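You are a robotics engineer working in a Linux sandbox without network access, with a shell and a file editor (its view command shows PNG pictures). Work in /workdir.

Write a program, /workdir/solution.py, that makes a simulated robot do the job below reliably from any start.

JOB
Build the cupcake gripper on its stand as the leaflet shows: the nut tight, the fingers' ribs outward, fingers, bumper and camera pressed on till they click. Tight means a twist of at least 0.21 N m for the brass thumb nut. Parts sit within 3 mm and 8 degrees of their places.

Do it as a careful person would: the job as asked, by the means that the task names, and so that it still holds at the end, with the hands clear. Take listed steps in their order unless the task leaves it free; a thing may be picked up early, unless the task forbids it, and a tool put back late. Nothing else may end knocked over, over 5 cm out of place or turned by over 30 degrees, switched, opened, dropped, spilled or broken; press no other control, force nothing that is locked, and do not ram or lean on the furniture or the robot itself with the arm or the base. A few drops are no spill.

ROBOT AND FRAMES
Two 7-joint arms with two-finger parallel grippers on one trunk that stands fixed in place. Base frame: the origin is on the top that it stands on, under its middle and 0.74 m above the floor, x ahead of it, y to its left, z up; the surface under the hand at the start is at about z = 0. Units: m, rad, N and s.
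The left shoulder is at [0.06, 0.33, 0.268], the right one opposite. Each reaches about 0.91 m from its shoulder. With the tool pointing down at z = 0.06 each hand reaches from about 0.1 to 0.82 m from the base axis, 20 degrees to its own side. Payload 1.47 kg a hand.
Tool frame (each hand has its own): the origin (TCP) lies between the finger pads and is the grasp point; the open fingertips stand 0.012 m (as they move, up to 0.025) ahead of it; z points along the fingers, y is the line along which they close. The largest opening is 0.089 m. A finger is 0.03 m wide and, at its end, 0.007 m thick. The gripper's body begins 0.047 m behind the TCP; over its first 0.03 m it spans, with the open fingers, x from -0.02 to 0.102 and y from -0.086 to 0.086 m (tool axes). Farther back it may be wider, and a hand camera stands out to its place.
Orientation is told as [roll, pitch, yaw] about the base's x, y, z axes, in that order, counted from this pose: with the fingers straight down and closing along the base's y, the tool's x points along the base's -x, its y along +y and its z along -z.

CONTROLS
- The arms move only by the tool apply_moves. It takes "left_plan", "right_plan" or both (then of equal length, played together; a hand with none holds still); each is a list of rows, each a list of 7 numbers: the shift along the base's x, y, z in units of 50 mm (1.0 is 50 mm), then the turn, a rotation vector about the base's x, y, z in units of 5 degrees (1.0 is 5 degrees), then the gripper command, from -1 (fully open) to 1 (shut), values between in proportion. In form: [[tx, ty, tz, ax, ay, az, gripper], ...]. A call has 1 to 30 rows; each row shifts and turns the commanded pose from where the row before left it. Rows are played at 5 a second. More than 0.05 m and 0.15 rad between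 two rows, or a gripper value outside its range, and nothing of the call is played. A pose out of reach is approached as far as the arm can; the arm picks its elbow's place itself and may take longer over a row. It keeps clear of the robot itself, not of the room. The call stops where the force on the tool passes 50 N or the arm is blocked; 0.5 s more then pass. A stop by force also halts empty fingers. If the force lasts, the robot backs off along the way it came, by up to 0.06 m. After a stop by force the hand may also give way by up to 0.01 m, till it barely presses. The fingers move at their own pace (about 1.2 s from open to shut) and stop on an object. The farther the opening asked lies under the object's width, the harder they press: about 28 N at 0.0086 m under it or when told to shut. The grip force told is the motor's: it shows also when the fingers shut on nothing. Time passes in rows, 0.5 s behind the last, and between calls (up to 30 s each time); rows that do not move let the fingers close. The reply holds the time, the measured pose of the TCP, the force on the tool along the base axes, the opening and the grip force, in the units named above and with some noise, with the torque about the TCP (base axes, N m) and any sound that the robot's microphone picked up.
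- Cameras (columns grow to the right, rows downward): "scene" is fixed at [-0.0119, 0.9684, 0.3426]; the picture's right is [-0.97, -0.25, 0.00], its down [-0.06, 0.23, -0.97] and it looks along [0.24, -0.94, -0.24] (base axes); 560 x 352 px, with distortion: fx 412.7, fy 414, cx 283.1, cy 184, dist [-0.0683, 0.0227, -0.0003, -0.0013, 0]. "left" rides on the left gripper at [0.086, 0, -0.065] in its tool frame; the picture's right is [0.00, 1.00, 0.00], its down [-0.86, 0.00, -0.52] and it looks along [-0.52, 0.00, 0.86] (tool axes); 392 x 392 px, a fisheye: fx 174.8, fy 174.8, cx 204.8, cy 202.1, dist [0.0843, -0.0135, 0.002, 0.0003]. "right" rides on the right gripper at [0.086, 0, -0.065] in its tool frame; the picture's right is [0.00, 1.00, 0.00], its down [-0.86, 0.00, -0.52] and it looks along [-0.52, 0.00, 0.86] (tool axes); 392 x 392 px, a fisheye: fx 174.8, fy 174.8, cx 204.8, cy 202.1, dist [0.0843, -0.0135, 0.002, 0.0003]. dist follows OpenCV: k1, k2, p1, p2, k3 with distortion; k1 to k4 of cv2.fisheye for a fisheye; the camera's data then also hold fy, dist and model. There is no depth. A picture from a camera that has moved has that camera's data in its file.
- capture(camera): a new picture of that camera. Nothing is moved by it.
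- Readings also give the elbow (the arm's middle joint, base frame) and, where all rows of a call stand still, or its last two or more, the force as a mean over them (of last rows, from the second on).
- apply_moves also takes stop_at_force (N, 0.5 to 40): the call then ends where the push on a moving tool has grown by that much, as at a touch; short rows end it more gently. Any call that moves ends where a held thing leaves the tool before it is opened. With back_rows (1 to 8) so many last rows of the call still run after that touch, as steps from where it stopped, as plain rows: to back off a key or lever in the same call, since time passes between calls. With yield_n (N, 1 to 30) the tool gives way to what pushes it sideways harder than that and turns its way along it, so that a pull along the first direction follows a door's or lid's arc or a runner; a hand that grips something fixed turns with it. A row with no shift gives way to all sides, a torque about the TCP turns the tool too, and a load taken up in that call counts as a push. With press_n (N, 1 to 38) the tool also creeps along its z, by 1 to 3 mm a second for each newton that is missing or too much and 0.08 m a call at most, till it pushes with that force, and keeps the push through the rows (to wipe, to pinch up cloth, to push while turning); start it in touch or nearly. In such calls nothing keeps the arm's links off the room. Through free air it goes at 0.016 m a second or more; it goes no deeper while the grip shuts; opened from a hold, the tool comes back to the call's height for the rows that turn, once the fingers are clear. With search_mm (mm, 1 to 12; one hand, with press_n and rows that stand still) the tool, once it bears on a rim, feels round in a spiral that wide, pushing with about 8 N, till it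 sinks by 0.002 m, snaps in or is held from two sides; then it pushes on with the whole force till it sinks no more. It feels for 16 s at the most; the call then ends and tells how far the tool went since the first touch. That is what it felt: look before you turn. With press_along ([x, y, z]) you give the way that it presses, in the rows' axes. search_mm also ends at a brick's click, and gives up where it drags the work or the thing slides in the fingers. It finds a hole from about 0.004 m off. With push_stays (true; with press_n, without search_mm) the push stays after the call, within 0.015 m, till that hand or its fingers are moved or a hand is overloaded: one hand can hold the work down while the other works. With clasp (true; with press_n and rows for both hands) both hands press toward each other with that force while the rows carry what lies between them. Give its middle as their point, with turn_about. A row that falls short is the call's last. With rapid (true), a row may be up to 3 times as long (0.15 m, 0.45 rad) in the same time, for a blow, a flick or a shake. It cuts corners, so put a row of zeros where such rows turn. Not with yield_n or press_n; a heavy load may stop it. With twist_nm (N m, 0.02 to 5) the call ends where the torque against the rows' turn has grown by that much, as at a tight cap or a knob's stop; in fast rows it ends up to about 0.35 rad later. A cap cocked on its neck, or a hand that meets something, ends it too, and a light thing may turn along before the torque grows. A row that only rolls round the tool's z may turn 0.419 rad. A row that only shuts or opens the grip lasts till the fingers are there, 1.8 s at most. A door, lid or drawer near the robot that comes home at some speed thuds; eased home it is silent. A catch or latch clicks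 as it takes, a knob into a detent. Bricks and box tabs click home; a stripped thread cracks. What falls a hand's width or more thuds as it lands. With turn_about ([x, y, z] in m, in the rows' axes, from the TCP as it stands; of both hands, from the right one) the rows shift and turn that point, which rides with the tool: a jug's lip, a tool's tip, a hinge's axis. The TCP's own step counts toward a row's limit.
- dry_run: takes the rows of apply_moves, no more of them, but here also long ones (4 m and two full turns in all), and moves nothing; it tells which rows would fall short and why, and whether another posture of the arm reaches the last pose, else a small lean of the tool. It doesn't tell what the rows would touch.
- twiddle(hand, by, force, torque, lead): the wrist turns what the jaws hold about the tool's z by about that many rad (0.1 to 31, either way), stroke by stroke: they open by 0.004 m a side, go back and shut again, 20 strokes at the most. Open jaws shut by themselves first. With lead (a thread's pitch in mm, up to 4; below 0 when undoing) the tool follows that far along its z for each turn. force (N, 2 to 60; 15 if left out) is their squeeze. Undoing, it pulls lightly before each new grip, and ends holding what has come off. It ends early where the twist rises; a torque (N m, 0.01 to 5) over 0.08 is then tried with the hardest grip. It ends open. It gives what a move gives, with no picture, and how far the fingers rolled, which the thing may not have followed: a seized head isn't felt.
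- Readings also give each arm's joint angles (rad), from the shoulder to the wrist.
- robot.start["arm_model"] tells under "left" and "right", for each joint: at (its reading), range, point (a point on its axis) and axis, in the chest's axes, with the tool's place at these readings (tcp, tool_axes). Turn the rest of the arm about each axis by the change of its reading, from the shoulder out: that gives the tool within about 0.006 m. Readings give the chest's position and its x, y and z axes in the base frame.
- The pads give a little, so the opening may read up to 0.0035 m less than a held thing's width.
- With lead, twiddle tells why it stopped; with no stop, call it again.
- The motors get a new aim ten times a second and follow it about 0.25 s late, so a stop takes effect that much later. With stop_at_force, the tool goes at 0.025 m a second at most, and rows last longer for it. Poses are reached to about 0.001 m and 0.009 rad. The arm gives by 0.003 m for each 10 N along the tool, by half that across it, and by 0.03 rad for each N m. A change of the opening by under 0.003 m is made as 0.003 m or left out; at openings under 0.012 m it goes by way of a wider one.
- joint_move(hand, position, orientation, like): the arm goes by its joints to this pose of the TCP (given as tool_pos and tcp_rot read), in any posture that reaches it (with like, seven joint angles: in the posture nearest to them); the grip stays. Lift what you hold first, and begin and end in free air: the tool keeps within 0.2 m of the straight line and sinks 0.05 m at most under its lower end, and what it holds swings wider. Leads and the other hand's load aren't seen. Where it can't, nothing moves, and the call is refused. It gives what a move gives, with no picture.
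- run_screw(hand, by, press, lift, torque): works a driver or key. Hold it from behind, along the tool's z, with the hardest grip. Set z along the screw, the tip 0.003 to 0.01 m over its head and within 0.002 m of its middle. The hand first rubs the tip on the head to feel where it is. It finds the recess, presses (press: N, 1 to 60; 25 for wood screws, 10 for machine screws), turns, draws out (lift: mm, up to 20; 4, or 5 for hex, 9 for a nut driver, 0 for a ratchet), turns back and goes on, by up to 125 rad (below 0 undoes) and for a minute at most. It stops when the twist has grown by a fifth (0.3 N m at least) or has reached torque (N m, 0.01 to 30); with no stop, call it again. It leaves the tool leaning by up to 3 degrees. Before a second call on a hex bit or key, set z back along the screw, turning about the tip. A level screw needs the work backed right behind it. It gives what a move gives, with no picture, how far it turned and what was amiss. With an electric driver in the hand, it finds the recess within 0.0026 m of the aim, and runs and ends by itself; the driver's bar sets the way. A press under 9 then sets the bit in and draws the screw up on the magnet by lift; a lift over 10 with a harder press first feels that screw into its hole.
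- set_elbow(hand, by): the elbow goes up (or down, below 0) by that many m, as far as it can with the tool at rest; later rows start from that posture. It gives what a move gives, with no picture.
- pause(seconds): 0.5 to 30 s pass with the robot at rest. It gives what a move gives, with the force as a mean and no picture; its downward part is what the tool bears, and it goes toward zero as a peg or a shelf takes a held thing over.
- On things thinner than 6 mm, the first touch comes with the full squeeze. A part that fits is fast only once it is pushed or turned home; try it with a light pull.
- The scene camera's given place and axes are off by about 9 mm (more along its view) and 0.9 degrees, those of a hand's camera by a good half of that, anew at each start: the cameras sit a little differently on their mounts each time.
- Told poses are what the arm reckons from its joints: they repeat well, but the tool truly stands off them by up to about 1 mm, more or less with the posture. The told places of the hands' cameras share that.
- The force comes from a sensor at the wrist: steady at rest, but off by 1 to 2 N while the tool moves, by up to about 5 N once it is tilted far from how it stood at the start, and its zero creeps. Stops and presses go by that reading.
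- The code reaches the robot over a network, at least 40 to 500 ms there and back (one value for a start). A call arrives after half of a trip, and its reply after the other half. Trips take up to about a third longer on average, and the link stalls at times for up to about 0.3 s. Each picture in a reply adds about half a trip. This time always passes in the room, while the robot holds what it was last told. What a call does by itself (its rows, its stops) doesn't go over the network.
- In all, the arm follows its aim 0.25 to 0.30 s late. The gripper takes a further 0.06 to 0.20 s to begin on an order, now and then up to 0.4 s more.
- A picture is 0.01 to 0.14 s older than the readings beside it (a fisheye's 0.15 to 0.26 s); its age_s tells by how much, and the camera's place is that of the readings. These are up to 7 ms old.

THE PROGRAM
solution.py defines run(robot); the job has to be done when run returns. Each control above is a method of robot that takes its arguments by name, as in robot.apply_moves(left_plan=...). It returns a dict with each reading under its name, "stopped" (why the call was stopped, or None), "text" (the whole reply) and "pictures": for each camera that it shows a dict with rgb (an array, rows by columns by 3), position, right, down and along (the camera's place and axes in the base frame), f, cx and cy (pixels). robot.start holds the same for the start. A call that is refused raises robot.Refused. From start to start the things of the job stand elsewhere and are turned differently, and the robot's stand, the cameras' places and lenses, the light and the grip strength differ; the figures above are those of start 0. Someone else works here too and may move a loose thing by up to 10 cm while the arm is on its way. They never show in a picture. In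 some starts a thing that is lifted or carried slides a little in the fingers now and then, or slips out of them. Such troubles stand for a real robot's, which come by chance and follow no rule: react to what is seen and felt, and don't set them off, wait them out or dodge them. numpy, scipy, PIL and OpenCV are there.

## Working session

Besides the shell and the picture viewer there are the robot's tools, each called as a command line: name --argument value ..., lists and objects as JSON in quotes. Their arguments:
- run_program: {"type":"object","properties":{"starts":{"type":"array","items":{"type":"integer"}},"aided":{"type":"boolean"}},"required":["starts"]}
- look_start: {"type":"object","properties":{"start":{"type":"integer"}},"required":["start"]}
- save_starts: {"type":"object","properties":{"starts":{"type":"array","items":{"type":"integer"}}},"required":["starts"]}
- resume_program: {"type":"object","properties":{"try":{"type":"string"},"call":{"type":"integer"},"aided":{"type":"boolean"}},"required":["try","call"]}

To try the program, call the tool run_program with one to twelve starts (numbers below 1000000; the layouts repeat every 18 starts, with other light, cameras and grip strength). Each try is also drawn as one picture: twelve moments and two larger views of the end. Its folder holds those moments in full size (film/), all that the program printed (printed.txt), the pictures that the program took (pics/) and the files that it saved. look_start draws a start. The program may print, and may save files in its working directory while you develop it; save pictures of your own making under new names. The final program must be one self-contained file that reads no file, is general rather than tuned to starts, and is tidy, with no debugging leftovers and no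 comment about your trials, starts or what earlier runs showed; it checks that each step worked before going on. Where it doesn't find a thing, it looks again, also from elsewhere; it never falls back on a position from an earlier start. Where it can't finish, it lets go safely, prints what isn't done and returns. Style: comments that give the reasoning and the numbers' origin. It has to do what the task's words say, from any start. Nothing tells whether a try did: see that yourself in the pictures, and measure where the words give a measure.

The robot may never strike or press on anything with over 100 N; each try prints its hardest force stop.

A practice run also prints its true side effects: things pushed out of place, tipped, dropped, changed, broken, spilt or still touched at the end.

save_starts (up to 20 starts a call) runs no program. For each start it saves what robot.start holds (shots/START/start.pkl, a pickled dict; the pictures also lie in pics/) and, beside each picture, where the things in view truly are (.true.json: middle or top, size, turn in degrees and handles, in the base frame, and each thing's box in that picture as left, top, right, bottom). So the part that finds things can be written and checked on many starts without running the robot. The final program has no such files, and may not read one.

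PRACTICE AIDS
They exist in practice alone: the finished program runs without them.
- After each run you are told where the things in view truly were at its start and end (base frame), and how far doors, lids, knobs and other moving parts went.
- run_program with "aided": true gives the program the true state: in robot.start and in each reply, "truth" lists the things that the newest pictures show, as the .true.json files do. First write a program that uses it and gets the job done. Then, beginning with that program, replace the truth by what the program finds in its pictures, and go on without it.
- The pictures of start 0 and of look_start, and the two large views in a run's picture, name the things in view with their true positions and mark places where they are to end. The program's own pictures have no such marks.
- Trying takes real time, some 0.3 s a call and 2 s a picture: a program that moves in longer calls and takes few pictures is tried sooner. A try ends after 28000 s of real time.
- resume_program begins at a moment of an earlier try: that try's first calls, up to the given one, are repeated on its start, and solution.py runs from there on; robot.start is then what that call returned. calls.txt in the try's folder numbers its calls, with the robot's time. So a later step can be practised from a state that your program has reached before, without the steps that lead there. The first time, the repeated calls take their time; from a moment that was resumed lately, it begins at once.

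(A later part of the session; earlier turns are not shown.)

```bash
cd /workdir; cat src/60_plan.py
```

```text
# --------------------------------------------------------------------------
# Planning one move of a part: where to take it, with which hand, and where to put it
# --------------------------------------------------------------------------

class Step:
    """One step of the leaflet. `pinches` are the kind's pinches for it, `tips` the heights on
    the part where the fingertips may end. Above the table: `rim` is where the part's underside
    meets what it goes onto, `depth` where the hand takes it, `seat` where it ends."""

    def __init__(self, kind, pinches, tips, rim, depth, seat, press, clicks=False, lean=0):
        self.kind, self.pinches = KINDS[kind], KINDS[kind].pinches[pinches]
        self.tips, self.rim, self.depth, self.seat = (np.array(v) * MM for v in (tips, rim, depth, seat))
        self.press, self.clicks, self.lean = press, clicks, lean * DEG


# The disc is let go on the stud, since the mounts are in the jaws' way below that. The nut
# slides down to where the thread takes. Clicks take 20 to 25 N; a loose fit only needs feeling for.
# For the camera the hand leans outward, which keeps it 10 mm off the fingers.
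STEPS = [Step('hub', slice(2), (2, 4), 122, 66, 66, 8),
         Step('mount', slice(1), (16, 17.5, 19), 81, 68, 68, 10),
         Step('disc', slice(12), (3, 4.5), 122, 96.5, 87, 8),
         Step('nut', slice(12), (4, 6), 122, 103, 103, 8),
         Step('bumper', slice(12), (3, 6), 122, 114, 114, 20, clicks=True),
         Step('finger', slice(1), (30,), 106, 97, 97, 25, clicks=True),
         Step('camera', slice(12), (16, 20), 50, 40, 40, 25, clicks=True, lean=16)]

LEAST_GAP = 1.4 * MM        # for the pads: parts and stand are known to about 1 mm
HOVER = 0.06                # the way back from a grip; from there the camera sees the part whole
MOST_LEAN = 66 * DEG        # of the tool from straight down


def grip_frame(pinch, approach, side, along=0.0, depth=0.0):
    """The tool in the part's frame, the pads' tips `depth` past the pinch's point."""
    closing = side * pinch.axis
    across = np.cross(closing, approach)
    return frame(np.column_stack([across, closing, approach]),
                 pinch.point + along * across + (depth - tip_ahead(pinch.reads)) * approach)


def fitting_grips(step):
    """The grips from above by which a part is put in its place, as (pinch, frames, worths)."""
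    for pinch, side in itertools.product(step.pinches, (1, -1)):
        approach = turn(-side * step.lean * pinch.axis) @ -EZ
        frames = [grip_frame(pinch, approach, side, depth=pinch.point[2] - tips) for tips in step.tips]
        yield pinch, np.array(frames), 1 - 0.1 * np.arange(len(frames))


def turning_angle(pinch, rest, new_rest):
    """By how much a part turns about the jaws' line from one rest to the other, or None if it can't."""
    up, new_up = rest[2, :3], new_rest[2, :3]
    if abs(up @ pinch.axis) > 0.35 or abs((up - new_up) @ pinch.axis) > 0.35:
        return None
    angle = np.arctan2(np.cross(up, new_up) @ pinch.axis, up @ new_up - (up @ pinch.axis) * (new_up @ pinch.axis))
    return angle if abs(angle) < 2 * MOST_LEAN - 20 * DEG else None


def moves_to_upright(kind):
    """For each rest, how often the part has to be turned over till it is upright."""
    links = [[any(turning_angle(p, a, b) is not None for p in kind.pinches) for b in kind.rests] for a in kind.rests]
    return dijkstra(np.array(links, float), indices=0)


def moving_grips(part, new_rest):
    """Grips by which a part can be set down in a rest, the least leaning first."""
    kind, found = part.kind, []
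    rest = frame(part.pose[:3, :3], (0, 0, part.pose[2, 3]))
    offsets = np.array(list(itertools.product(np.arange(-12, 13, 2), np.arange(-3, 20)))) * MM
    for pinch in kind.pinches:
        angle = turning_angle(pinch, rest, kind.rests[new_rest])
        if angle is None:
            continue
        down = -unit(rest[2, :3] - (rest[2, :3] @ pinch.axis) * pinch.axis)
        for lean in angle / 2 + np.array([0, 10, -10, 20, -20, 35, -35, 45, -45, 55, -55, 65, -65]) * DEG:
            worst = max(abs(lean), abs(lean - angle))
            if worst < (DEG if pinch.wedged else MOST_LEAN):
                found += [(worst / 1.5 - pinch.worth, len(found) + n, pinch, turn(lean * pinch.axis) @ down, side)
                          for n, side in enumerate((1, -1))]
    for _, _, pinch, approach, side in sorted(found, key=lambda f: f[:2]):
        base = grip_frame(pinch, approach, side)
        across, ahead = (pinch.patch @ base[:3, [0, 2]]).T[:, None] - offsets.T[..., None]
        covered = ((abs(across) < PAD_HALF_WIDTH) & (ahead < 0) & (ahead > -PAD_LENGTH)).mean(1)
        worths = covered - 15 * abs(offsets[:, 0]) - 3 * offsets[:, 1]
        frames = np.tile(base, (len(offsets), 1, 1))
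        frames[:, :3, 3] += offsets @ base[:3, [0, 2]].T
        good = (covered > 0.3) & ((offsets[:, 0] == 0) | (not pinch.wedged))
        points, radii = hand_points(pinch.reads)
        for lying in (rest, kind.rests[new_rest]):      # the hand has to stay above the table in both
            lowest = (points @ (lying[2, :3] @ base[:3, :3]) - radii).min()
            good &= frames[:, :, 3] @ lying[2] + lowest > LEAST_GAP + 0.3 * MM
        best = np.nonzero(good)[0][np.argsort(-worths[good])][:60]
        if len(best):
            yield pinch, frames[best], worths[best]


def has_failed(failed, hand, tool):
    return any(h == hand and np.linalg.norm(pose[:3, 3] - tool[:3, 3]) < 0.015
               and np.linalg.norm(rotation_between(pose, tool)) < 8 * DEG for h, pose in failed)


class Reach:
    """One visit of a hand, to take a part or to leave it: the tool's poses on the way in and
    on the way out, the postures at their far ends, and how wide the jaws stand while empty."""

    def __init__(self, hand, way_in, way_out, opening, first, last, cost):
        self.hand, self.way_in, self.way_out, self.opening = hand, way_in, way_out, opening
        self.first, self.last, self.cost = first, last, cost

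    @property
    def tool(self):
        return self.way_in[-1]


class Move:
    """A part's move: its grip, the two visits, where it ends, and whether that is its place."""

    def __init__(self, pinch, grip, take, leave, goal, final):
        self.pinch, self.grip, self.take, self.leave, self.goal, self.final = pinch, grip, take, leave, goal, final


class Planner:
    """Plans for one part among the things as they now stand."""

    def __init__(self, arms, parked, things, stand, spots, failed):
        self.arms, self.parked, self.things, self.stand = arms, parked, things, stand
        self.spots, self.failed = spots, failed      # free places on the table; (hand, pose) that failed
        self.seat_visits = {}

    def room(self, hand, opening, extra=(), load=None):
        return Room(self.arms[hand], self.things + list(extra), opening, load, self.parked[hand])

    def visit(self, hand, way_in, way_out, opening, gap):
        """The best posture in which an arm gets along both ways, as a Reach, or None."""
        arm, tool = self.arms[hand], way_in[-1]
        if has_failed(self.failed, hand, tool) or has_failed(self.failed, hand, way_in[0]):
            return None
        q = arm.postures(tool)
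        if not len(q):
            return None
        inward, good_in = arm.follow(q, through(way_in[::-1], 0.015))
        outward, good_out = arm.follow(q, through(way_out, 0.015))
        room, best = self.room(hand, opening), None
        for index in np.nonzero(good_in & good_out)[0][:8]:
            trail = np.vstack([inward[:, index], outward[:, index]])
            body = room.body_gaps(trail).min()
            cost = arm.strain(trail).max() + 60 * max(0, 0.015 - body) + 200 * max(0, 5 * MM - gap)
            if body > 0 and (best is None or cost < best.cost):
                best = Reach(hand, way_in, way_out, opening, inward[-1, index], outward[-1, index], cost)
                if body > 0.015:
                    break
        return best

    def takes(self, part, pinch, frames, worths, hands=HANDS):
        """For the best of these grips that has room: (grip, visit) for each hand that reaches it."""
        tools, best = part.pose @ frames, None
        shut = self.room(HANDS[0], pinch.reads).hand_gaps(tools)
        tools, frames, worths, shut = (v[shut > LEAST_GAP] for v in (tools, frames, worths, shut))
        for spare in (20, 12, 7) if len(tools) else ():
            opening = min(OPEN, pinch.width + spare * MM)
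            gap = np.minimum(shut, self.room(HANDS[0], opening, [part]).hand_gaps(tools))
            scores = np.where(gap > LEAST_GAP, worths + 60 * gap.clip(max=4 * MM) + spare / 200, -np.inf)
            if scores.max() > (best[0] if best else -np.inf):
                best = scores.max(), scores.argmax(), opening, gap[scores.argmax()]
        if best is None:
            return []
        _, index, opening, gap = best
        tool, grip = tools[index], frames[index]
        back = -tool[:3, 2]
        outward = unit((part.middle - self.stand.pose[:3, 3]) * (1, 1, 0))
        ways_in = [[shifted(tool, HOVER * back), tool], [shifted(tool, HOVER * EZ), tool],
                   [shifted(tool, HOVER * EZ + 0.04 * outward), shifted(tool, 0.04 * outward), tool]]
        empty = self.room(HANDS[0], opening, [part])
        way_in = next((w for w in ways_in if empty.hand_gaps(through(w, 5 * MM)).min() > LEAST_GAP), None)
        # A part may touch its neighbour as it lies, or lie partly under the bracket.
        loaded = self.room(HANDS[0], pinch.reads, load=carried(inverse(grip), part.kind.skin))
        least = min(loaded.hand_gaps(tool[None])[0], 0) - 0.7 * MM
        aside = 3 * MM * EZ + 0.03 * outward
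        ways_out = [[tool, shifted(tool, HOVER * EZ)], [tool, shifted(tool, aside), shifted(tool, aside + HOVER * EZ)],
                    [tool, shifted(tool, HOVER * unit(back + EZ))], [tool, shifted(tool, 3 * MM * EZ), shifted(tool, HOVER * back)]]
        way_out = next((w for w in ways_out if loaded.hand_gaps(through(w, 4 * MM)).min() > least), None)
        if way_in is None or way_out is None:
            return []
        # The table is known better than anything else, so nearness to it costs nothing.
        gap = min(gaps(carried(tool[None], empty.points), empty.radii, self.things, table=False)[0], 5 * MM)
        visits = [self.visit(hand, way_in, way_out, opening, gap) for hand in hands]
        return sorted(((grip, v) for v in visits if v), key=lambda pair: pair[1].cost)

    def leaves(self, hand, kind, pinch, grip, goal, rise):
        """The visit that brings a part down to a goal from `rise` above and backs off, or None."""
        tool = goal @ grip
        way_in = [shifted(tool, rise * EZ), tool]
        way_out = [tool, shifted(tool, -max(rise, HOVER) * tool[:3, 2])]
        gap = self.room(hand, pinch.reads).hand_gaps(through(way_in)).min()
        for spare in (16, 10, 6) if gap > LEAST_GAP else ():
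            opening = min(OPEN, pinch.width + spare * MM)
            free = self.room(hand, opening, [Thing(kind.shape, goal)]).hand_gaps(through(way_out)).min()
            if free > LEAST_GAP:
                return self.visit(hand, way_in, way_out, opening, min(gap, free))
        return None

    def connects(self, part, move):
        load = carried(inverse(move.grip), part.kind.skin)
        return self.room(move.take.hand, move.pinch.reads, load=load).route(move.take.last, move.leave.first) is not None

    def fitting(self, part, step, seats, first_only=False):
        """The best move of an upright part straight to one of the seats, or None."""
        moves, rise = [], step.rim - step.depth + 0.04
        for pinch, frames, worths in fitting_grips(step):
            for grip, take in self.takes(part, pinch, frames, worths):
                for seat in seats:
                    goal = shifted(seat, (step.depth - step.seat) * EZ)
                    key = (take.hand, *np.round(goal @ grip, 3).ravel())
                    if key not in self.seat_visits:
                        self.seat_visits[key] = self.leaves(take.hand, part.kind, pinch, grip, goal, rise)
                    if self.seat_visits[key]:
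                        moves.append(Move(pinch, grip, take, self.seat_visits[key], goal, True))
            if moves and first_only:
                return moves[0]
        moves.sort(key=lambda m: m.take.cost + 2 * m.leave.cost + 0.2 * np.linalg.norm(m.take.last - m.leave.first))
        return next((m for m in moves[:8] if self.connects(part, m)), None)

    def better_rests(self, part):
        counts = moves_to_upright(part.kind)
        return [r for r in np.argsort(counts) if counts[r] < counts[part.kind.rest_of(part.pose)]]

    def gets_on(self, part, step, seats):
        """Whether a part that lay so could then be fitted, or at least turned toward upright."""
        if part.kind.rest_of(part.pose) == 0:
            return self.fitting(part, step, seats, first_only=True) is not None
        return any(self.takes(part, *grips) for rest in self.better_rests(part)
                   for grips in itertools.islice(moving_grips(part, rest), 8))

    def places(self, hand, kind, pinch, grip, rest, posture):
        """Ways to set a held part down in a rest, as (visit, goal): four for each free spot."""
        loaded = self.room(hand, pinch.reads, load=carried(inverse(grip), kind.skin))
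        for spot in self.spots:
            goals = [kind.lying(rest, spot, yaw) for yaw in np.arange(0, 360, 30) * DEG]
            clear = gaps(carried(np.array(goals) @ grip, loaded.points), loaded.radii, self.things, table=False)
            ways = [(self.leaves(hand, kind, pinch, grip, goal, 0.05), goal) for goal, gap in zip(goals, clear) if gap > 0.012]
            yield from sorted((way for way in ways if way[0]),
                              key=lambda way: way[0].cost + 0.3 * np.linalg.norm(posture - way[0].first))[:4]

    def setting_down(self, part, rest, step, seats):
        """A move to a free place on the table, in a given rest, from where the job gets on."""
        takes = ((pinch, grip, take) for pinch, frames, worths in moving_grips(part, rest)
                 for grip, take in self.takes(part, pinch, frames, worths))
        for pinch, grip, take in itertools.islice(takes, 16):
            moves = (Move(pinch, grip, take, leave, goal, False)
                     for leave, goal in self.places(take.hand, part.kind, pinch, grip, rest, take.last))
            move = next((m for m in moves if self.gets_on(Part(part.kind, m.goal, 0), step, seats)), None)
            if move and self.connects(part, move):
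                return move
        return None

    def next_move(self, part, step, seats):
        """Fit the part if that can be done now; else turn it toward upright; else move it into the open."""
        rest = part.kind.rest_of(part.pose)
        move = self.fitting(part, step, seats) if rest == 0 else None
        for new_rest in self.better_rests(part) + [rest]:
            move = move or self.setting_down(part, new_rest, step, seats)
        return move
```

```bash
cd /workdir; cat src/80_job.py
```

```text
# --------------------------------------------------------------------------
# The job
# --------------------------------------------------------------------------

TOUCH = 5           # N; the wrist's reading wanders by 1 to 2 N while the tool moves
TIGHT = 0.30        # N m; 0.21 is asked, and the wrist's reading has some hundredths of noise
NUT_SEAT = 96 * MM  # the disc's top
PITCH = 1.25        # mm, of the M8 stud


class Job:
    def __init__(self, robot):
        self.robot, self.body, self.scene = robot, Body(robot), Scene()
        self.held = None        # (hand, part, pinch, grip)
        self.failed = []        # (hand, tool pose) that turned out not to work
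        self.viewed = []        # (hand, tool pose) of the looks of one search
        # An idle arm waits high up, turned 70 degrees to its own side.
        self.rest = {hand: np.array([arm.azimuth(arm.shoulder + turn(side * 70 * DEG * EZ) @ EX), *IDLE_POSTURE, 0.0])
                     for (hand, arm), side in zip(self.body.arms.items(), (1, -1))}
        self.parked = {hand: self.body.balls(other, self.rest[other]) for hand, other in zip(HANDS, HANDS[::-1])}
        self.active = None

    # ---- getting about

    def room(self, hand):
        body, other = self.body, HANDS[1 - HANDS.index(hand)]
        load = None
        if self.held and self.held[0] == hand:
            load = carried(inverse(self.held[3]), self.held[1].kind.skin)
        return Room(body.arms[hand], self.scene.things(), body.width(hand), load, body.balls(other, body.joints(other)))

    def travel(self, hand, posture):
        if abs(self.body.joints(hand) - posture).max() < 0.01:
            return
        way = self.room(hand).route(self.body.joints(hand), posture)
        if way is None:
            raise Retry(f'the {hand} arm has no free way')
        for stop in way[1:]:
            stopped = self.body.swing(hand, stop)
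            if stopped:
                raise Retry(f'the {hand} arm stopped on its way: {stopped}')

    def park(self, hand):
        if abs(self.body.joints(hand) - self.rest[hand])[:6].max() > 0.1:
            self.travel(hand, np.r_[self.rest[hand][:6], np.clip(self.body.joints(hand)[6], -2.5, 2.5)])

    def bring(self, hand, posture):
        """One arm works at a time; the other makes way first."""
        self.park(HANDS[1 - HANDS.index(hand)])
        self.active = hand
        try:
            self.travel(hand, posture)
        except Retry:
            self.failed.append((hand, self.body.arms[hand].chain(posture)[0][0]))
            raise

    # ---- looking

    def view(self, hand):
        view = self.body.view(hand)
        if self.held:
            view.own.append(Thing(self.held[1].shape, self.body.tool(self.held[0]) @ inverse(self.held[3])))
        return view

    def look(self, hand):
        view = self.view(hand)
        self.scene.update(view)
        return view

    def lookout(self, hand, target, distance, yaw, lean=0.0):
        """A posture in which a hand's camera has a free sight of a target, and its cost; or None."""
        arm = self.body.arms[hand]
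        outward = unit((target - arm.shoulder) * (1, 1, 0))
        rot = turn(lean * np.cross(outward, EZ)) @ turn(yaw * EZ) @ FINGERS_DOWN
        # The fingers begin 38 degrees to one side of the tool's axis, the lens ends 30 to the other.
        eye = target + distance * rot @ unit((0.15, 0, -1))
        tool = frame(rot, eye - rot @ CAMERA_AT)
        room = Room(arm, self.scene.things(), OPEN, None, self.parked[hand])
        line = np.linspace(target + 0.06 * unit(eye - target), eye, 25)
        tall = [t for t in room.things if t is not self.scene.stand and t.shape.radius > 0.12]
        if has_failed(self.failed + self.viewed, hand, tool) or room.hand_gaps(tool[None])[0] < 0.03 \
                or gaps(line[None], 0, tall, table=False)[0] < 0.015:
            return None
        q = arm.postures(tool)[:6]
        q = q[room.body_gaps(q) > 0.02] if len(q) else q
        if not len(q):
            return None
        way = np.linalg.norm((q[0] - self.body.joints(hand)) * (1, 1, 1, 1, 0.5, 0.5, 0.2))
        return q[0], arm.strain(q[0]) + 0.5 * way + (hand != self.active)

    def look_at(self, target, distance):
        """Looks at a place from the handiest side that it hasn't lately been looked at from."""
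        for lean in np.array([0, 25, -25, 45]) * DEG:
            options = [(*found, hand) for hand in HANDS for yaw in np.arange(0, 360, 45) * DEG
                       for found in [self.lookout(hand, target, distance, yaw, lean)] if found]
            for posture, _, hand in sorted(options, key=lambda option: option[1])[:3]:
                try:
                    self.bring(hand, posture)
                except Retry:
                    continue
                self.body.set_jaws(hand, max(self.body.asked[hand], 0.06))
                self.viewed.append((hand, self.body.tool(hand)))
                return self.look(hand)
        return None

    def find_stand(self):
        """Finds the stand and the leaflet, and calibrates both hand cameras on the stand's plate."""
        body, scene = self.body, self.scene
        views = [body.view(hand, self.robot.start['pictures'][hand]) for hand in HANDS]
        for centre in self.plate_places(views):
            scene.stand = Thing(Shape(rod(110, (0, 125), 'metal')), flat(*centre[:2], 0))
            scene.leaflet = find_leaflet(views, scene.stand)
            results = []
            for hand in HANDS:
                results.append(self.calibrate_hand(hand, centre, views))
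                if results[-1] is None:
                    break
            else:
                break
        else:
            raise GiveUp('the stand was not found')
        places = [plate[:3, 3] for _, plate, _ in results]
        for hand, (correction, _, _), place in zip(HANDS, results, places):
            body.correction[hand], body.bias[hand] = correction, place - np.mean(places, axis=0)
        views = [body.corrected(view) for view in views]
        scene.stand = Thing(STAND, shifted(bracket_side(*results[0][1:]), -body.bias[HANDS[0]]))
        scene.leaflet = find_leaflet(views, scene.stand) or scene.leaflet
        scene.board = find_board(views, scene.things())
        for view in sorted(views, key=lambda v: v.eye[2]):
            scene.update(view)

    def plate_places(self, views):
        """Likely places of the plate, the best first; when they run out, the table is viewed anew from high up."""
        tried = []
        for target in (None, (0.35, 0), (0.35, 0.3), (0.35, -0.3), (0.6, 0)):
            if target is not None:
                self.scene.stand = None
                options = [(found[0], hand) for hand in HANDS for yaw in np.arange(0, 360, 90) * DEG
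                           for found in [self.lookout(hand, np.array([*target, 0]), 0.48, yaw)] if found]
                for posture, hand in options[:1]:
                    self.bring(hand, posture)
                    views.append(self.view(hand))
            for _, place in sorted((g for view in views for g in plate_guesses(view)), key=lambda g: -g[0]):
                if all(np.linalg.norm(place - other) > 0.06 for other in tried):
                    tried.append(place)
                    yield place

    def calibrate_hand(self, hand, centre, views):
        """Views the plate from all round till the camera's error is known."""
        own = []
        for offset, distance in ((0, 0.24), (30, 0.27), (15, 0.31)):
            # The plate lies to the picture's left and right in turn: in views that only
            # circle it, a roll of the camera looks just like a turn of the plate.
            aims = [(centre + (-1) ** n * 0.055 * turn(yaw * EZ) @ EY, yaw)
                    for n, yaw in enumerate(np.arange(offset, 360, 60) * DEG)]
            found = [self.lookout(hand, aim, distance, yaw) or self.lookout(hand, aim, distance, yaw, 20 * DEG)
                     for aim, yaw in aims]
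            postures = sorted((f[0] for f in found if f), key=lambda q: q[6])
            for posture in postures[::1 if self.body.joints(hand)[6] < 0 else -1]:
                try:
                    self.bring(hand, posture)
                except Retry:
                    continue
                own.append(self.view(hand))
                views.append(own[-1])
                self.scene.leaflet = self.scene.leaflet or find_leaflet(views, self.scene.stand)
            result = calibrate(own, centre)
            if result or not any(hole_grid(hole_spots(view, centre)) for view in own):
                return result
        return None

    def search(self, enough, near):
        """Looks over the parts of the table that haven't been seen, near a place first, till
        `enough` holds; then once more over all of it from lower down."""
        scene = self.scene
        from_shoulder = np.min([np.linalg.norm((CELLS - arm.shoulder)[..., :2], axis=-1) for arm in self.body.arms.values()], axis=0)
        worth = np.exp(-np.linalg.norm((CELLS - near)[..., :2], axis=-1) / 0.3) * (from_shoulder < 0.9) * scene.in_range(CELLS)
        for distance in (0.4, 0.28):
            for _ in range(25):
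                if enough():
                    return True
                # Parts lie on the table, so only cells within 0.2 m of some that are known to be of it count.
                wanted = ~scene.seen & (scene.clearance() > 0.015) & ndimage.binary_dilation(scene.bare, iterations=10)
                if not (wanted * worth).any():
                    break
                target = CELLS[np.unravel_index((wanted * blurred(wanted * worth, 4)).argmax(), wanted.shape)]
                self.look_at(target, distance)
                scene.seen |= np.linalg.norm(CELLS - target, axis=-1) < 0.07
            scene.seen[:] = False
        return enough()

    # ---- taking and leaving

    def seats(self, step):
        """The frames in which the step's part may end."""
        name, stand = step.kind.name, self.scene.stand.pose
        hub = next((p.pose for p in self.scene.of_kind(KINDS['hub'], fitted=True)), stand @ flat(0, 0, 45 * DEG))
        quarters = [flat(*hub[:2, 3], yaw_of(hub) + k * 90 * DEG, step.seat) for k in range(4)]
        if name == 'hub':
            return quarters
        if name in ('mount', 'finger'):     # their x axes point outward: tongues in, ribs out
            taken = [p.pose[:3, 3] for p in self.scene.of_kind(step.kind, fitted=True)]
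            slots = [q @ flat(SLOT_RADIUS, 0, 0) for q in quarters]
            return [s for s in slots if all(np.linalg.norm(s[:3, 3] - t) > 0.02 for t in taken)]
        return [stand @ flat(PEG_RADIUS * (name == 'camera'), 0, k * 30 * DEG, step.seat) for k in range(12)]

    def planner(self, part):
        return Planner(self.body.arms, self.parked, self.scene.things(part), self.scene.stand,
                       self.scene.free_spots(part), self.failed)

    def choose(self, step):
        """The next part of a step, seen from close by, and its next move."""
        scene, passed_over = self.scene, []
        self.viewed.clear()

        def candidates():
            return [p for p in scene.of_kind(step.kind, fitted=False) if p not in passed_over]
        while candidates() or (not passed_over and self.search(candidates, scene.stand.middle)):
            part = min(candidates(), key=lambda p: np.linalg.norm(p.middle - scene.stand.pose[:3, 3]) - p.handled)
            for distance in (0.2, 0.24):
                if part in scene.parts and part.seen_from > CLOSE:
                    self.look_at(part.middle, distance)
            move = part in scene.parts and self.planner(part).next_move(part, step, self.seats(step))
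            if move:
                return part, move
            if part in scene.parts:
                passed_over.append(part)
        if passed_over and self.failed:
            self.failed.clear()
            raise Retry(f'no untried grip is left for the {step.kind.name}')
        raise GiveUp(f'no {step.kind.name} was found' + (' that a hand can take' if passed_over else ''))

    def take(self, part, move):
        body, visit, hand = self.body, move.take, move.take.hand
        planned = part.pose
        self.bring(hand, visit.first)
        body.set_jaws(hand, visit.opening)
        part.seen_from = max(part.seen_from, CLOSE)     # the look just before the grip always counts
        self.look(hand)
        self.check_unmoved(part, planned, 4 * MM)
        way_in, way_out = ([part.pose @ inverse(planned) @ pose for pose in way] for way in (visit.way_in, visit.way_out))
        if self.room(hand).hand_gaps(through(way_in, 5 * MM)).min() < 0.3 * MM:
            raise Retry(f'there is less room at the {part.kind.name} than it seemed')
        try:
            self.approach(hand, way_in)
            # The jaws centre the part between them; along the pads it stays where it is.
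            offset = (inverse(part.pose @ move.grip) @ body.tool(hand))[:3, 3] * (1, 0, 1)
            body.set_jaws(hand, 0)
            if not self.holds(hand, move.pinch):
                self.failed.append((hand, visit.tool))
                raise Retry(f'the jaws shut to {body.width(hand) / MM:.1f} mm on the {part.kind.name}')
        except Retry:
            part.seen_from, part.handled = 1, True
            body.set_jaws(hand, visit.opening)
            for pose in way_in[-2::-1]:
                body.move(hand, pose)
            raise
        self.scene.parts.remove(part)
        part.handled = True
        self.held = hand, part, move.pinch, move.grip @ frame(pos=offset)
        for pose in way_out[1:]:
            body.move(hand, pose)
            self.check_held()

    def check_unmoved(self, part, pose, by):
        if part not in self.scene.parts \
                or np.linalg.norm(carried(part.pose, part.shape.corners) - carried(pose, part.shape.corners), axis=1).max() > by:
            raise Retry(f'the {part.kind.name} is not where it was')

    def approach(self, hand, way):
        """Goes along a way, ready to stop at a touch; the last 12 mm from a settled pose, and slowly."""
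        body, end = self.body, way[-1]
        short = shifted(end, 0.012 * unit(way[-2][:3, 3] - end[:3, 3]))
        stopped = any(body.move(hand, pose, stop_at_force=TOUCH) for pose in way[1:-1]) \
            or body.settle(hand, short, stop_at_force=TOUCH) or body.settle(hand, end, step=3 * MM, stop_at_force=TOUCH)
        if body.off(hand, end) > 2.5 * MM:
            self.failed.append((hand, end))
            raise Retry('the hand touched something on its way in' if stopped else 'the arm fell short')

    def holds(self, hand, pinch):
        """The pads give, so the opening reads up to 5 mm less than the part's width."""
        return self.body.squeeze(hand) > 8 and pinch.reads - 6 * MM < self.body.width(hand) < pinch.width + 3 * MM

    def is_empty(self, hand):
        return self.body.width(hand) < 4 * MM or self.body.squeeze(hand) < 8

    def check_held(self):
        hand, part, pinch, _ = self.held
        if not self.holds(hand, pinch):
            raise Retry(f'the {part.kind.name} is no longer held as it was')

    def check_slide(self):
        """A carried part may slide along the pads. The hand's camera tells that to about 2 mm,
        but for a part as black as the jaws. So that a misleading picture can't go on
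        for ever, each alarm has to be clearer than the last."""
        hand, part, pinch, grip = self.held
        tool = self.body.tool(hand)
        pose = tool @ inverse(grip)
        sight = Sight(self.body.view(hand), Thing(part.shape, pose).middle, part.shape.radius + 0.025,
                      part.kind.paints, self.scene.things(), level=1)
        if 'black' in part.kind.paints or sight.agreement(part.shape, pose)[1] < 0.15:
            return
        seen = refine([sight], part.shape, pose, np.r_[tool[:3, 0], 0, 0, 0][None])[0]
        slide = np.linalg.norm(seen[:3, 3] - pose[:3, 3])
        if slide > (4.5 + 2 * part.slides) * MM:
            part.slides += 1
            self.held = hand, part, pinch, inverse(seen) @ tool
            raise Retry(f'the {part.kind.name} has slid by {slide / MM:.0f} mm in the jaws')

    def let_go(self, visit, pose):
        """Opens the jaws on a part that now has that pose, and backs off."""
        hand, part, _, _ = self.held
        self.body.set_jaws(hand, visit.opening)
        self.held, part.pose = None, pose
        self.scene.parts.append(part)
        self.body.move(hand, shifted(self.body.tool(hand), visit.way_out[-1][:3, 3] - visit.tool[:3, 3]))

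    def set_down(self, visit, goal):
        """Puts the held part on the table, if a look shows the place still free."""
        body, (hand, part, _, grip) = self.body, self.held
        tool = goal @ grip
        self.bring(hand, visit.first)
        self.look(hand)
        room = self.room(hand)
        if self.is_empty(hand):
            raise Retry(f'the {part.kind.name} has slipped out')
        if gaps(carried(through(visit.way_in), room.points), room.radii, room.things, table=False).min() < 0:
            raise Retry(f'the place for the {part.kind.name} is taken')
        if not body.move(hand, shifted(tool, 8 * MM * EZ), stop_at_force=TOUCH):
            body.move(hand, shifted(tool, -3 * MM * EZ), step=1.5 * MM, stop_at_force=3)
        self.let_go(visit, shifted(goal, (body.tool(hand) - tool)[:3, 3] * (1, 1, 0)))
        part.seen_from = 0.2
        self.look(hand)

    # ---- fitting

    def put_on(self, step, move):
        """Brings the held part into its place, and sees that it stays there."""
        body, (hand, part, _, grip) = self.body, self.held
        tool = move.goal @ grip
        self.bring(hand, move.leave.first)
        try:
            self.check_held()
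            body.settle(hand, shifted(tool, (step.rim - step.depth + 8 * MM) * EZ), stop_at_force=TOUCH)
            self.check_slide()
            self.push_home(step, tool)
        except Retry:
            body.move(hand, shifted(body.tool(hand), (move.leave.way_in[0] - body.tool(hand))[2, 3] * EZ))
            raise
        part.fitted = True
        self.let_go(move.leave, shifted(move.goal, (step.seat - step.depth) * EZ))
        self.inspect(hand, part)

    def push_home(self, step, tool):
        """Lowers the held part till it bears. A light push gets it past a chamfer; if that won't
        do, the hand feels round for the hole. A part that clicks is then pushed ever harder."""
        body, hand = self.body, self.held[0]
        feels = [dict(press_n=8), dict(press_n=step.press, search_mm=3), dict(press_n=step.press, search_mm=5)]
        pushes = [dict(press_n=step.press + more) for more in (0, 5, 10)] if step.clicks else []
        body.clicked = False
        body.move(hand, shifted(tool, -MM * EZ), step=2.5 * MM, stop_at_force=4)
        while True:
            down = self.is_down(tool)
            if body.clicked if step.clicks else down:
                return
            left = pushes if down else feels or pushes
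            if not left:
                break
            body.play(hand, np.zeros((6, 6)), press_along=[0, 0, -1], **left.pop(0))
        # No click was heard; if it holds against a light pull, it is home all the same.
        if not (down and body.move(hand, shifted(body.tool(hand), 4 * MM * EZ), step=MM, stop_at_force=TOUCH)):
            raise Retry(f'the {step.kind.name} did not go home')

    def is_down(self, tool):
        """Whether the held part is within 5 mm of its depth; every rim is 8 mm or more above that."""
        self.check_held()
        off = (self.body.tool(self.held[0]) - tool)[:3, 3]
        if np.linalg.norm(off[:2]) > 8 * MM or off[2] < -6 * MM:
            raise Retry(f'the {self.held[1].kind.name} slid off its place')
        return off[2] < 5 * MM

    def inspect(self, hand, part):
        """Checks by eye that a fitted part is in its place; if in doubt, from two more sides."""
        view = self.look(hand)
        for _ in range(3):
            if view is None or self.scene.shows_fitted(part, view):
                return
            view = self.look_at(part.middle, 0.2)
        self.scene.parts.remove(part)
        self.find_lost(part.middle)
        raise Retry(f'the {part.kind.name} did not stay in its place')

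    def tighten(self):
        """Runs the nut down with the hand that put it on, and then tries its twist."""
        body, hand = self.body, self.active
        nut = self.scene.of_kind(KINDS['nut'], fitted=True)[0]
        top = nut.pose[2, 3]
        for _ in range(3):
            # The fingertips end 4 mm above the nut's underside, clear of the disc.
            grip = frame(turn(yaw_of(frame(body.tool(hand)[:3, :3] @ FINGERS_DOWN)) * EZ) @ FINGERS_DOWN,
                         nut.pose[:3, 3] + (4 * MM + tip_ahead(0.029)) * EZ)
            body.set_jaws(hand, 0.044)
            self.approach(hand, [shifted(grip, 0.05 * EZ), grip])
            for _ in range(4):      # it takes about 37 rad
                if body.call('twiddle', hand=hand, by=12, force=15, torque=TIGHT, lead=PITCH):
                    break
            nut.pose[2, 3] = max(NUT_SEAT, nut.pose[2, 3] + body.tool(hand)[2, 3] - grip[2, 3])
            body.set_jaws(hand, 0)
            resists = body.play(hand, [np.r_[0, 0, 0, -1.5 * DEG * EZ]] * 10, twist_nm=TIGHT - 0.04)
            body.set_jaws(hand, 0.044)
            body.move(hand, shifted(body.tool(hand), 0.07 * EZ))
            if resists and nut.pose[2, 3] < (top + NUT_SEAT) / 2:
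                return self.inspect(hand, nut)
        raise GiveUp('the nut did not get tight')

    # ---- mishaps

    def find_lost(self, place):
        """Looks for a part that fell, till it is found: it would be in the way otherwise."""
        self.scene.seen[:] = False
        self.viewed.clear()
        self.look_at(place * (1, 1, 0), 0.3)
        self.search(lambda: not self.scene.missing(), place)

    def recover(self):
        """After a mishap: puts down what is still held, or finds what has slipped out."""
        if not self.held:
            return
        body, (hand, part, pinch, grip) = self.body, self.held
        rest = part.kind.rest_of(body.tool(hand) @ inverse(grip))
        places = self.planner(part).places(hand, part.kind, pinch, grip, rest, body.joints(hand))
        for _ in range(12):
            if self.is_empty(hand):
                place, self.held = body.tool(hand)[:3, 3], None
                body.move(hand, shifted(body.tool(hand), 0.06 * EZ), stop_at_force=TOUCH)
                body.set_jaws(hand, 0.06)
                return self.find_lost(place)
            try:
                return self.set_down(*next(places))
            except Retry:
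                continue
            except StopIteration:
                break
        raise GiveUp(f'there is no place to put the {part.kind.name} down')

    def fit(self, step):
        """Gets one part of a step into its place."""
        for _ in range(16):
            try:
                part, move = self.choose(step)
                self.take(part, move)
                if move.final:
                    return self.put_on(step, move)
                self.set_down(move.leave, move.goal)
            except Retry as trouble:
                print(f'Trying again: {trouble}.')
                self.recover()
        raise GiveUp(f'the {step.kind.name} would not go into its place')

    def build(self):
        if not self.scene.stand:
            self.find_stand()
            self.search(lambda: not self.scene.missing(), self.scene.stand.middle)
        for step in STEPS:
            while len(self.scene.of_kind(step.kind, fitted=True)) < step.kind.count:
                self.fit(step)
                if step.kind.name == 'nut':
                    self.tighten()

    def clear_hands(self):
        """Lowers whatever is still held till it bears, lets go, and takes both arms away."""
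        body = self.body
        if self.held:
            hand, self.held = self.held[0], None
            start = body.tool(hand)
            body.move(hand, shifted(start, -start[2, 3] * EZ), stop_at_force=3)
            body.set_jaws(hand, min(OPEN, body.width(hand) + 0.02))
            body.move(hand, start)
        for hand in HANDS:
            try:
                self.park(hand)
            except Retry as trouble:
                print(f'The hand stays where it is: {trouble}.')


def run(robot):
    job = Job(robot)
    try:
        job.build()
        print('The gripper is built.')
    except (GiveUp, Retry) as trouble:
        print(f'Not finished: {trouble}.')
    job.clear_hands()
```

```bash
cd /workdir; cat dev/rep.py dev/hook.py dev/build.py dev/tr.sh dev/sub.py; ls; ls runs 2>/dev/null | tail -20
```

```text
exec(open('/workdir/dev/load.py').read())
import time
_h=open('/workdir/dev/hook.py').read(); exec(_h[_h.index('def _restore'):_h.index('def _after')]); exec(_h[_h.index('def _ps'):_h.index('def _saw')])
def loadrun(r): return pickle.load(open(glob.glob(f'/workdir/runs/{r}*')[0]+'/dev.pkl','rb'))
class Fake:
    class Refused(Exception): pass
    def __init__(s,st): s.start={**st['reading'],**st['start']}
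def job_at(st):
    j=Job(Fake(st)); _restore(j,st); return j
def entry(D,n): return min(D['log'],key=lambda e:abs(e['n']-n))
def replay(e):
    j=job_at(e['state']); j.robot.capture=lambda camera:{'pictures':{camera:e['pic']}}
    return j,j.view(e['hand'])
def panel(s,things,N=300,gain=1.0):
    z=max(1,round(N/s.patch.size)); a=cv2.resize(overlay(s.patch,things,zoom=z+1,gain=gain),(N,N),interpolation=cv2.INTER_AREA)
    e=np.zeros((s.patch.size,)*2+(3,)); e[...,1]=s.evidence[...,0]; e[...,2]=s.evidence[...,-1] if len(s.paints)>1 else 0; e[...,0]=0.6*(1-s.weight[...,0])
    return [a,cv2.resize((e*255).astype('u1'),(N,N),interpolation=cv2.INTER_NEAREST)]
def lab(im,t):
    im=np.ascontiguousarray(im); cv2.putText(im,t,(3,14),0,0.45,(255,255,255),1); return im
def truth_parts(e,name=None):
    return [Part(*truepose(t),0) for t in e['truth'] or [] if 'leaf' not in t['name'] and 'board' not in t['name'] and (name is None or truepose(t)[0].name==name)]


# ======== development hook ========
import pickle, time, traceback, json, os
_T=open('trace.txt','w'); _LOG=[]; _N=[0]; _STATES={}; _J=[None]; _T0=time.process_time()
def _tr(*a):
    print(*a,file=_T,flush=True)
class _Wrap:
    def __init__(s,r): s._r=r; s.start=r.start; s.Refused=r.Refused; s.truth=r.start.get('truth')
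    def __getattr__(s,name):
        f=getattr(s._r,name)
        def g(**k):
            _N[0]+=1
            try: r=f(**k)
            except s.Refused as e:
                _N[0]-=1; _tr(_N[0],name,'REFUSED',e,k.get('hand'),np.round(k.get('position',0),3),np.round(k.get('like',0),2)); raise
            if name=='capture':
                s.truth=r.get('truth'); _tr(_N[0],'capture',k['camera']); return r
            h=k.get('hand') or ('left' if 'left_plan' in k else 'right')
            o={a:b for a,b in k.items() if 'plan' not in a and a not in('hand','position','orientation','like')}
            if h+'_plan' in k:
                P=np.array(k[h+'_plan']); o['n']=len(P); o['d']=(P[:,:3].sum(0)*50).round(1).tolist(); o['g']=round(float(P[0,6]),2)
            if 'like' in k: o['dq']=round(float(abs(np.array(k['like'])-r[h+'_joint angles']).max()),2); o['q']=np.round(r[h+'_joint angles'],1).tolist()
            ex=[l.replace('the force on the tool changed by as much as was asked','FORCE').split('; the commanded')[0][:150] for l in r['text'].split('\n') if not l.startswith(('left_','right_','chest','time_s')) and 'joints allow' not in l]
            if h+'_tool_pos' in r:
                _tr(_N[0],name[:5],h[0],' '.join(f'{a[:6]}={b}' for a,b in o.items()),'p',(np.array(r[h+'_tool_pos'])*1000).round(1).tolist(),'r',np.degrees(r[h+'_tcp_rot']).round(1).tolist(),'F',r[h+'_contact_force'],'Tz',r[h+'_ft_torque'][2],'w',round(r[h+'_width']*1000,1),r[h+'_grasp_force'],*ex)
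            else: _tr(_N[0],name,ex)
            return r
        return g
def _state(j):
    s=j.scene; b=j.body
    return pickle.loads(pickle.dumps(dict(stand=s.stand and s.stand.pose,leaflet=s.leaflet and s.leaflet.pose,board=s.board and s.board.pose,seen=s.seen,bare=s.bare,
        parts=[(p.kind.name,{k:v for k,v in vars(p).items() if k not in('kind','shape')}) for p in s.parts],
        held=j.held and (j.held[0],j.held[1].kind.name,j.held[1].kind.pinches.index(j.held[2]),j.held[3]),
        body={k:v for k,v in vars(b).items() if k not in('robot','arms','reading')},reading={k:v for k,v in b.reading.items() if k not in('pictures',)},
        job={k:v for k,v in vars(j).items() if k not in('robot','body','scene','held')},start={k:j.robot.start[k] for k in('arm_model','chest position','chest axes')})))
def _restore(j,st):
    s=j.scene
    s.stand,s.leaflet,s.board=[None if st[k] is None else Thing(S,st[k]) for k,S in(('stand',STAND),('leaflet',LEAFLET),('board',BOARD))]
    s.seen,s.bare=st['seen'].copy(),st['bare'].copy(); s.parts=[]
    for n,d in st['parts']:
        p=Part(KINDS[n],d['pose'],0); vars(p).update(d); s.parts.append(p)
    vars(j.body).update(st['body']); j.body.reading=st['reading']; vars(j).update(st['job'])
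    h=st['held']; j.held=h and (h[0],Part(KINDS[h[1]],np.eye(4),0),KINDS[h[1]].pinches[h[2]],h[3])
def _after(cls,name,fn):
    old=getattr(cls,name)
    def new(self,*a,**k):
        r=old(self,*a,**k); fn(self,r,*a,**k); return r
    setattr(cls,name,new)
def _before(cls,name,fn):
    old=getattr(cls,name)
    def new(self,*a,**k):
        fn(self,*a,**k); return old(self,*a,**k)
    setattr(cls,name,new)
def _ps(p): return f"{p.kind.name}@{(p.middle*1000).round(1).tolist()} y{yaw_of(p.pose)/DEG:.0f} r{p.kind.rest_of(p.pose)} d{p.seen_from:.2f}"
def _err(p,truth):
    T=[t for t in truth or [] if t['name'].endswith(p.kind.name) or (p.kind.name in('hub','disc','nut') and p.kind.name in t['name'])]
    if not T: return ''
    t=min(T,key=lambda t:np.linalg.norm(t['centre']-p.middle))
    return f" truth{((t['centre']-p.middle)*1000).round(1).tolist()} yaw{t['yaw']} tilt{t['tilt']}"
def _saw(b,v,hand,picture=None):
    j=_J[0]; _LOG.append(dict(n=_N[0],hand=hand,pic=v.data,state=_state(j),truth=j.robot.truth))
_after(Body,'view',_saw)
def _held_err(j,v,hand):
    if j.held:
        h,p,_,g=j.held; q=Part(p.kind,j.body.tool(h)@inverse(g),0); _tr('    HELD',_ps(q),'tilt%.0f'%(np.arccos(q.pose[2,2].clip(-1,1))/DEG),_err(q,j.robot.truth))
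_after(Body,'view',lambda b,v,hand,picture=None:_held_err(_J[0],v,hand))
_old_update=Scene.update
def _update(s,v):
    was={p:p.pose for p in s.parts}; t=time.process_time(); _old_update(s,v); truth=_J[0].robot.truth
    for p in was:
        if p not in s.parts: _tr('    - lost',_ps(p))
    for p in s.parts:
        if p not in was: _tr('    + new',_ps(p),_err(p,truth))
        elif was[p] is not p.pose and (p.seen_from<0.2 or np.linalg.norm(p.pose-was[p])>0.3): _tr('    ~',_ps(p),'by %.1f'%(1000*np.linalg.norm(carried(p.pose,p.shape.corners)-carried(was[p],p.shape.corners),axis=1).max()),_err(p,truth))
    if time.process_time()-t>4: _tr('    update %.1fs'%(time.process_time()-t))
Scene.update=_update
def _chosen(j,r,step):
    p,m=r; lean=np.arccos(-m.take.tool[2,2].clip(-1,1))/DEG
    _tr(f"CHOSE {_ps(p)} {m.take.hand} pinch{p.kind.pinches.index(m.pinch)} lean{lean:.0f} open{m.take.opening*1000:.0f} cost{m.take.cost:.1f}/{m.leave.cost:.1f} final={m.final} goal{(m.goal[:3,3]*1000).round(1).tolist()} cpu{time.process_time()-_T0:.0f}")
_after(Job,'choose',_chosen)
def _mark(j,step):
    _STATES[_N[0]]=_state(j); _tr('STATE',_N[0],step.kind.name)
_before(Job,'choose',_mark)
_after(Job,'find_stand',lambda j,r:_tr('STAND',(j.scene.stand.pose[:2,3]*1000).round(1),round(yaw_of(j.scene.stand.pose)/DEG,1),'bias',(j.body.bias['left']*1000).round(1),'corr',[(c[:3,3]*1000).round(1).tolist() for c in j.body.correction.values()],'leaflet',j.scene.leaflet and j.scene.leaflet.pose[:2,3].round(3),'board',j.scene.board and j.scene.board.pose[:2,3].round(3)))
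_after(Scene,'shows_fitted',lambda s,r,part,view:_tr('INSPECT',r,_ps(part),np.round(np.array(s.sight(view,part.kind,part.middle,part,level=part.pose[2,3]+0.012).agreement(part.shape,part.pose),float),2),_err(part,_J[0].robot.truth),'hub',_ps(s.of_kind(KINDS['hub'],True)[0]),_err(s.of_kind(KINDS['hub'],True)[0],_J[0].robot.truth)))
_print=print
def print(*a,**k):
    if 'file' not in k: _print('PRINT',*a,file=_T,flush=True); a=(f'[{_N[0]}]',)+a
    _print(*a,**k)
_old_init=Job.__init__
def _init(j,robot):
    st=None
    if RESUME:
        st=pickle.load(open(f'/workdir/runs/{RESUME[0]}/dev.pkl','rb'))['states'][RESUME[1]]; robot.start.update(st['start']); _N[0]=RESUME[1]
    _old_init(j,robot); _J[0]=j
    if st: _restore(j,st)
Job.__init__=_init
if STOP:
    def _stop(j,step):
        if step.kind.name==STOP: raise GiveUp('dev stop')
    _before(Job,'fit',_stop)
_run=run
def run(robot):
    try: _run(_Wrap(robot))
    except Exception: print(traceback.format_exc()[-1500:])
    finally:
        print('calls',_N[0],'pics',len(_LOG),'cpu %.0f'%(time.process_time()-_T0)); pickle.dump(dict(log=_LOG,states=_STATES,end=_state(_J[0])),open('dev.pkl','wb'))
import glob,sys
a=sys.argv[1:]
s=''.join(open(f).read() for f in sorted(glob.glob('/workdir/src/[0-9]*.py')))
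if 'final' not in a:
    res=[x[7:].split(':') for x in a if x.startswith('resume=')]; stop=[x[5:] for x in a if x.startswith('stop=')]
    s+=f"\n\nRESUME={(res[0][0],int(res[0][1])) if res else None!r}\nSTOP={stop[0] if stop else None!r}\n"+open('/workdir/dev/hook.py').read()
    for x in a:
        if x.startswith('extra='): s+=open(x[6:]).read()
compile(s,'solution.py','exec'); open('/workdir/solution.py','w').write(s); print(len(s.splitlines()),'lines')
#!/bin/bash
# tr.sh run [from] [to] : trace without joint moves and captures
f=$(ls -d /workdir/runs/$1* | head -1)/trace.txt
awk -v a=${2:-0} -v b=${3:-99999} '/^[0-9]+ /{n=$1} n>=a && n<=b' $f | grep -v "^[0-9]* capture" | grep -v "^[0-9]* joint . dq=0\.[0-2].*w [0-9.]* [0-9.]*$" | sed 's/, /,/g' | cut -c1-${W:-230}
def sub(f,a,b):
    import glob
    f=f if '/' in f else glob.glob(f'/workdir/src/{f}*.py')[0]
    s=open(f).read(); assert s.count(a)==1,(f,s.count(a),a); open(f,'w').write(s.replace(a,b))
def between(f,a,b,new):
    import glob
    f=f if '/' in f else glob.glob(f'/workdir/src/{f}*.py')[0]
    s=open(f).read(); i=s.index(a); j=s.index(b,i) if b else len(s); open(f,'w').write(s[:i]+new+s[j:])
dev
pics
runs
shots
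solution.py
src
start0
tmp
007_start0
008_start0
009_start0
010_start0
011_start0
012_start0
013_start0
014_start0
015_start0
015_start1
015_start2
015_start3
016_start1
016_start2
016_start4
016_start5
016_start6
016_start7
016_start8
016_start9
```

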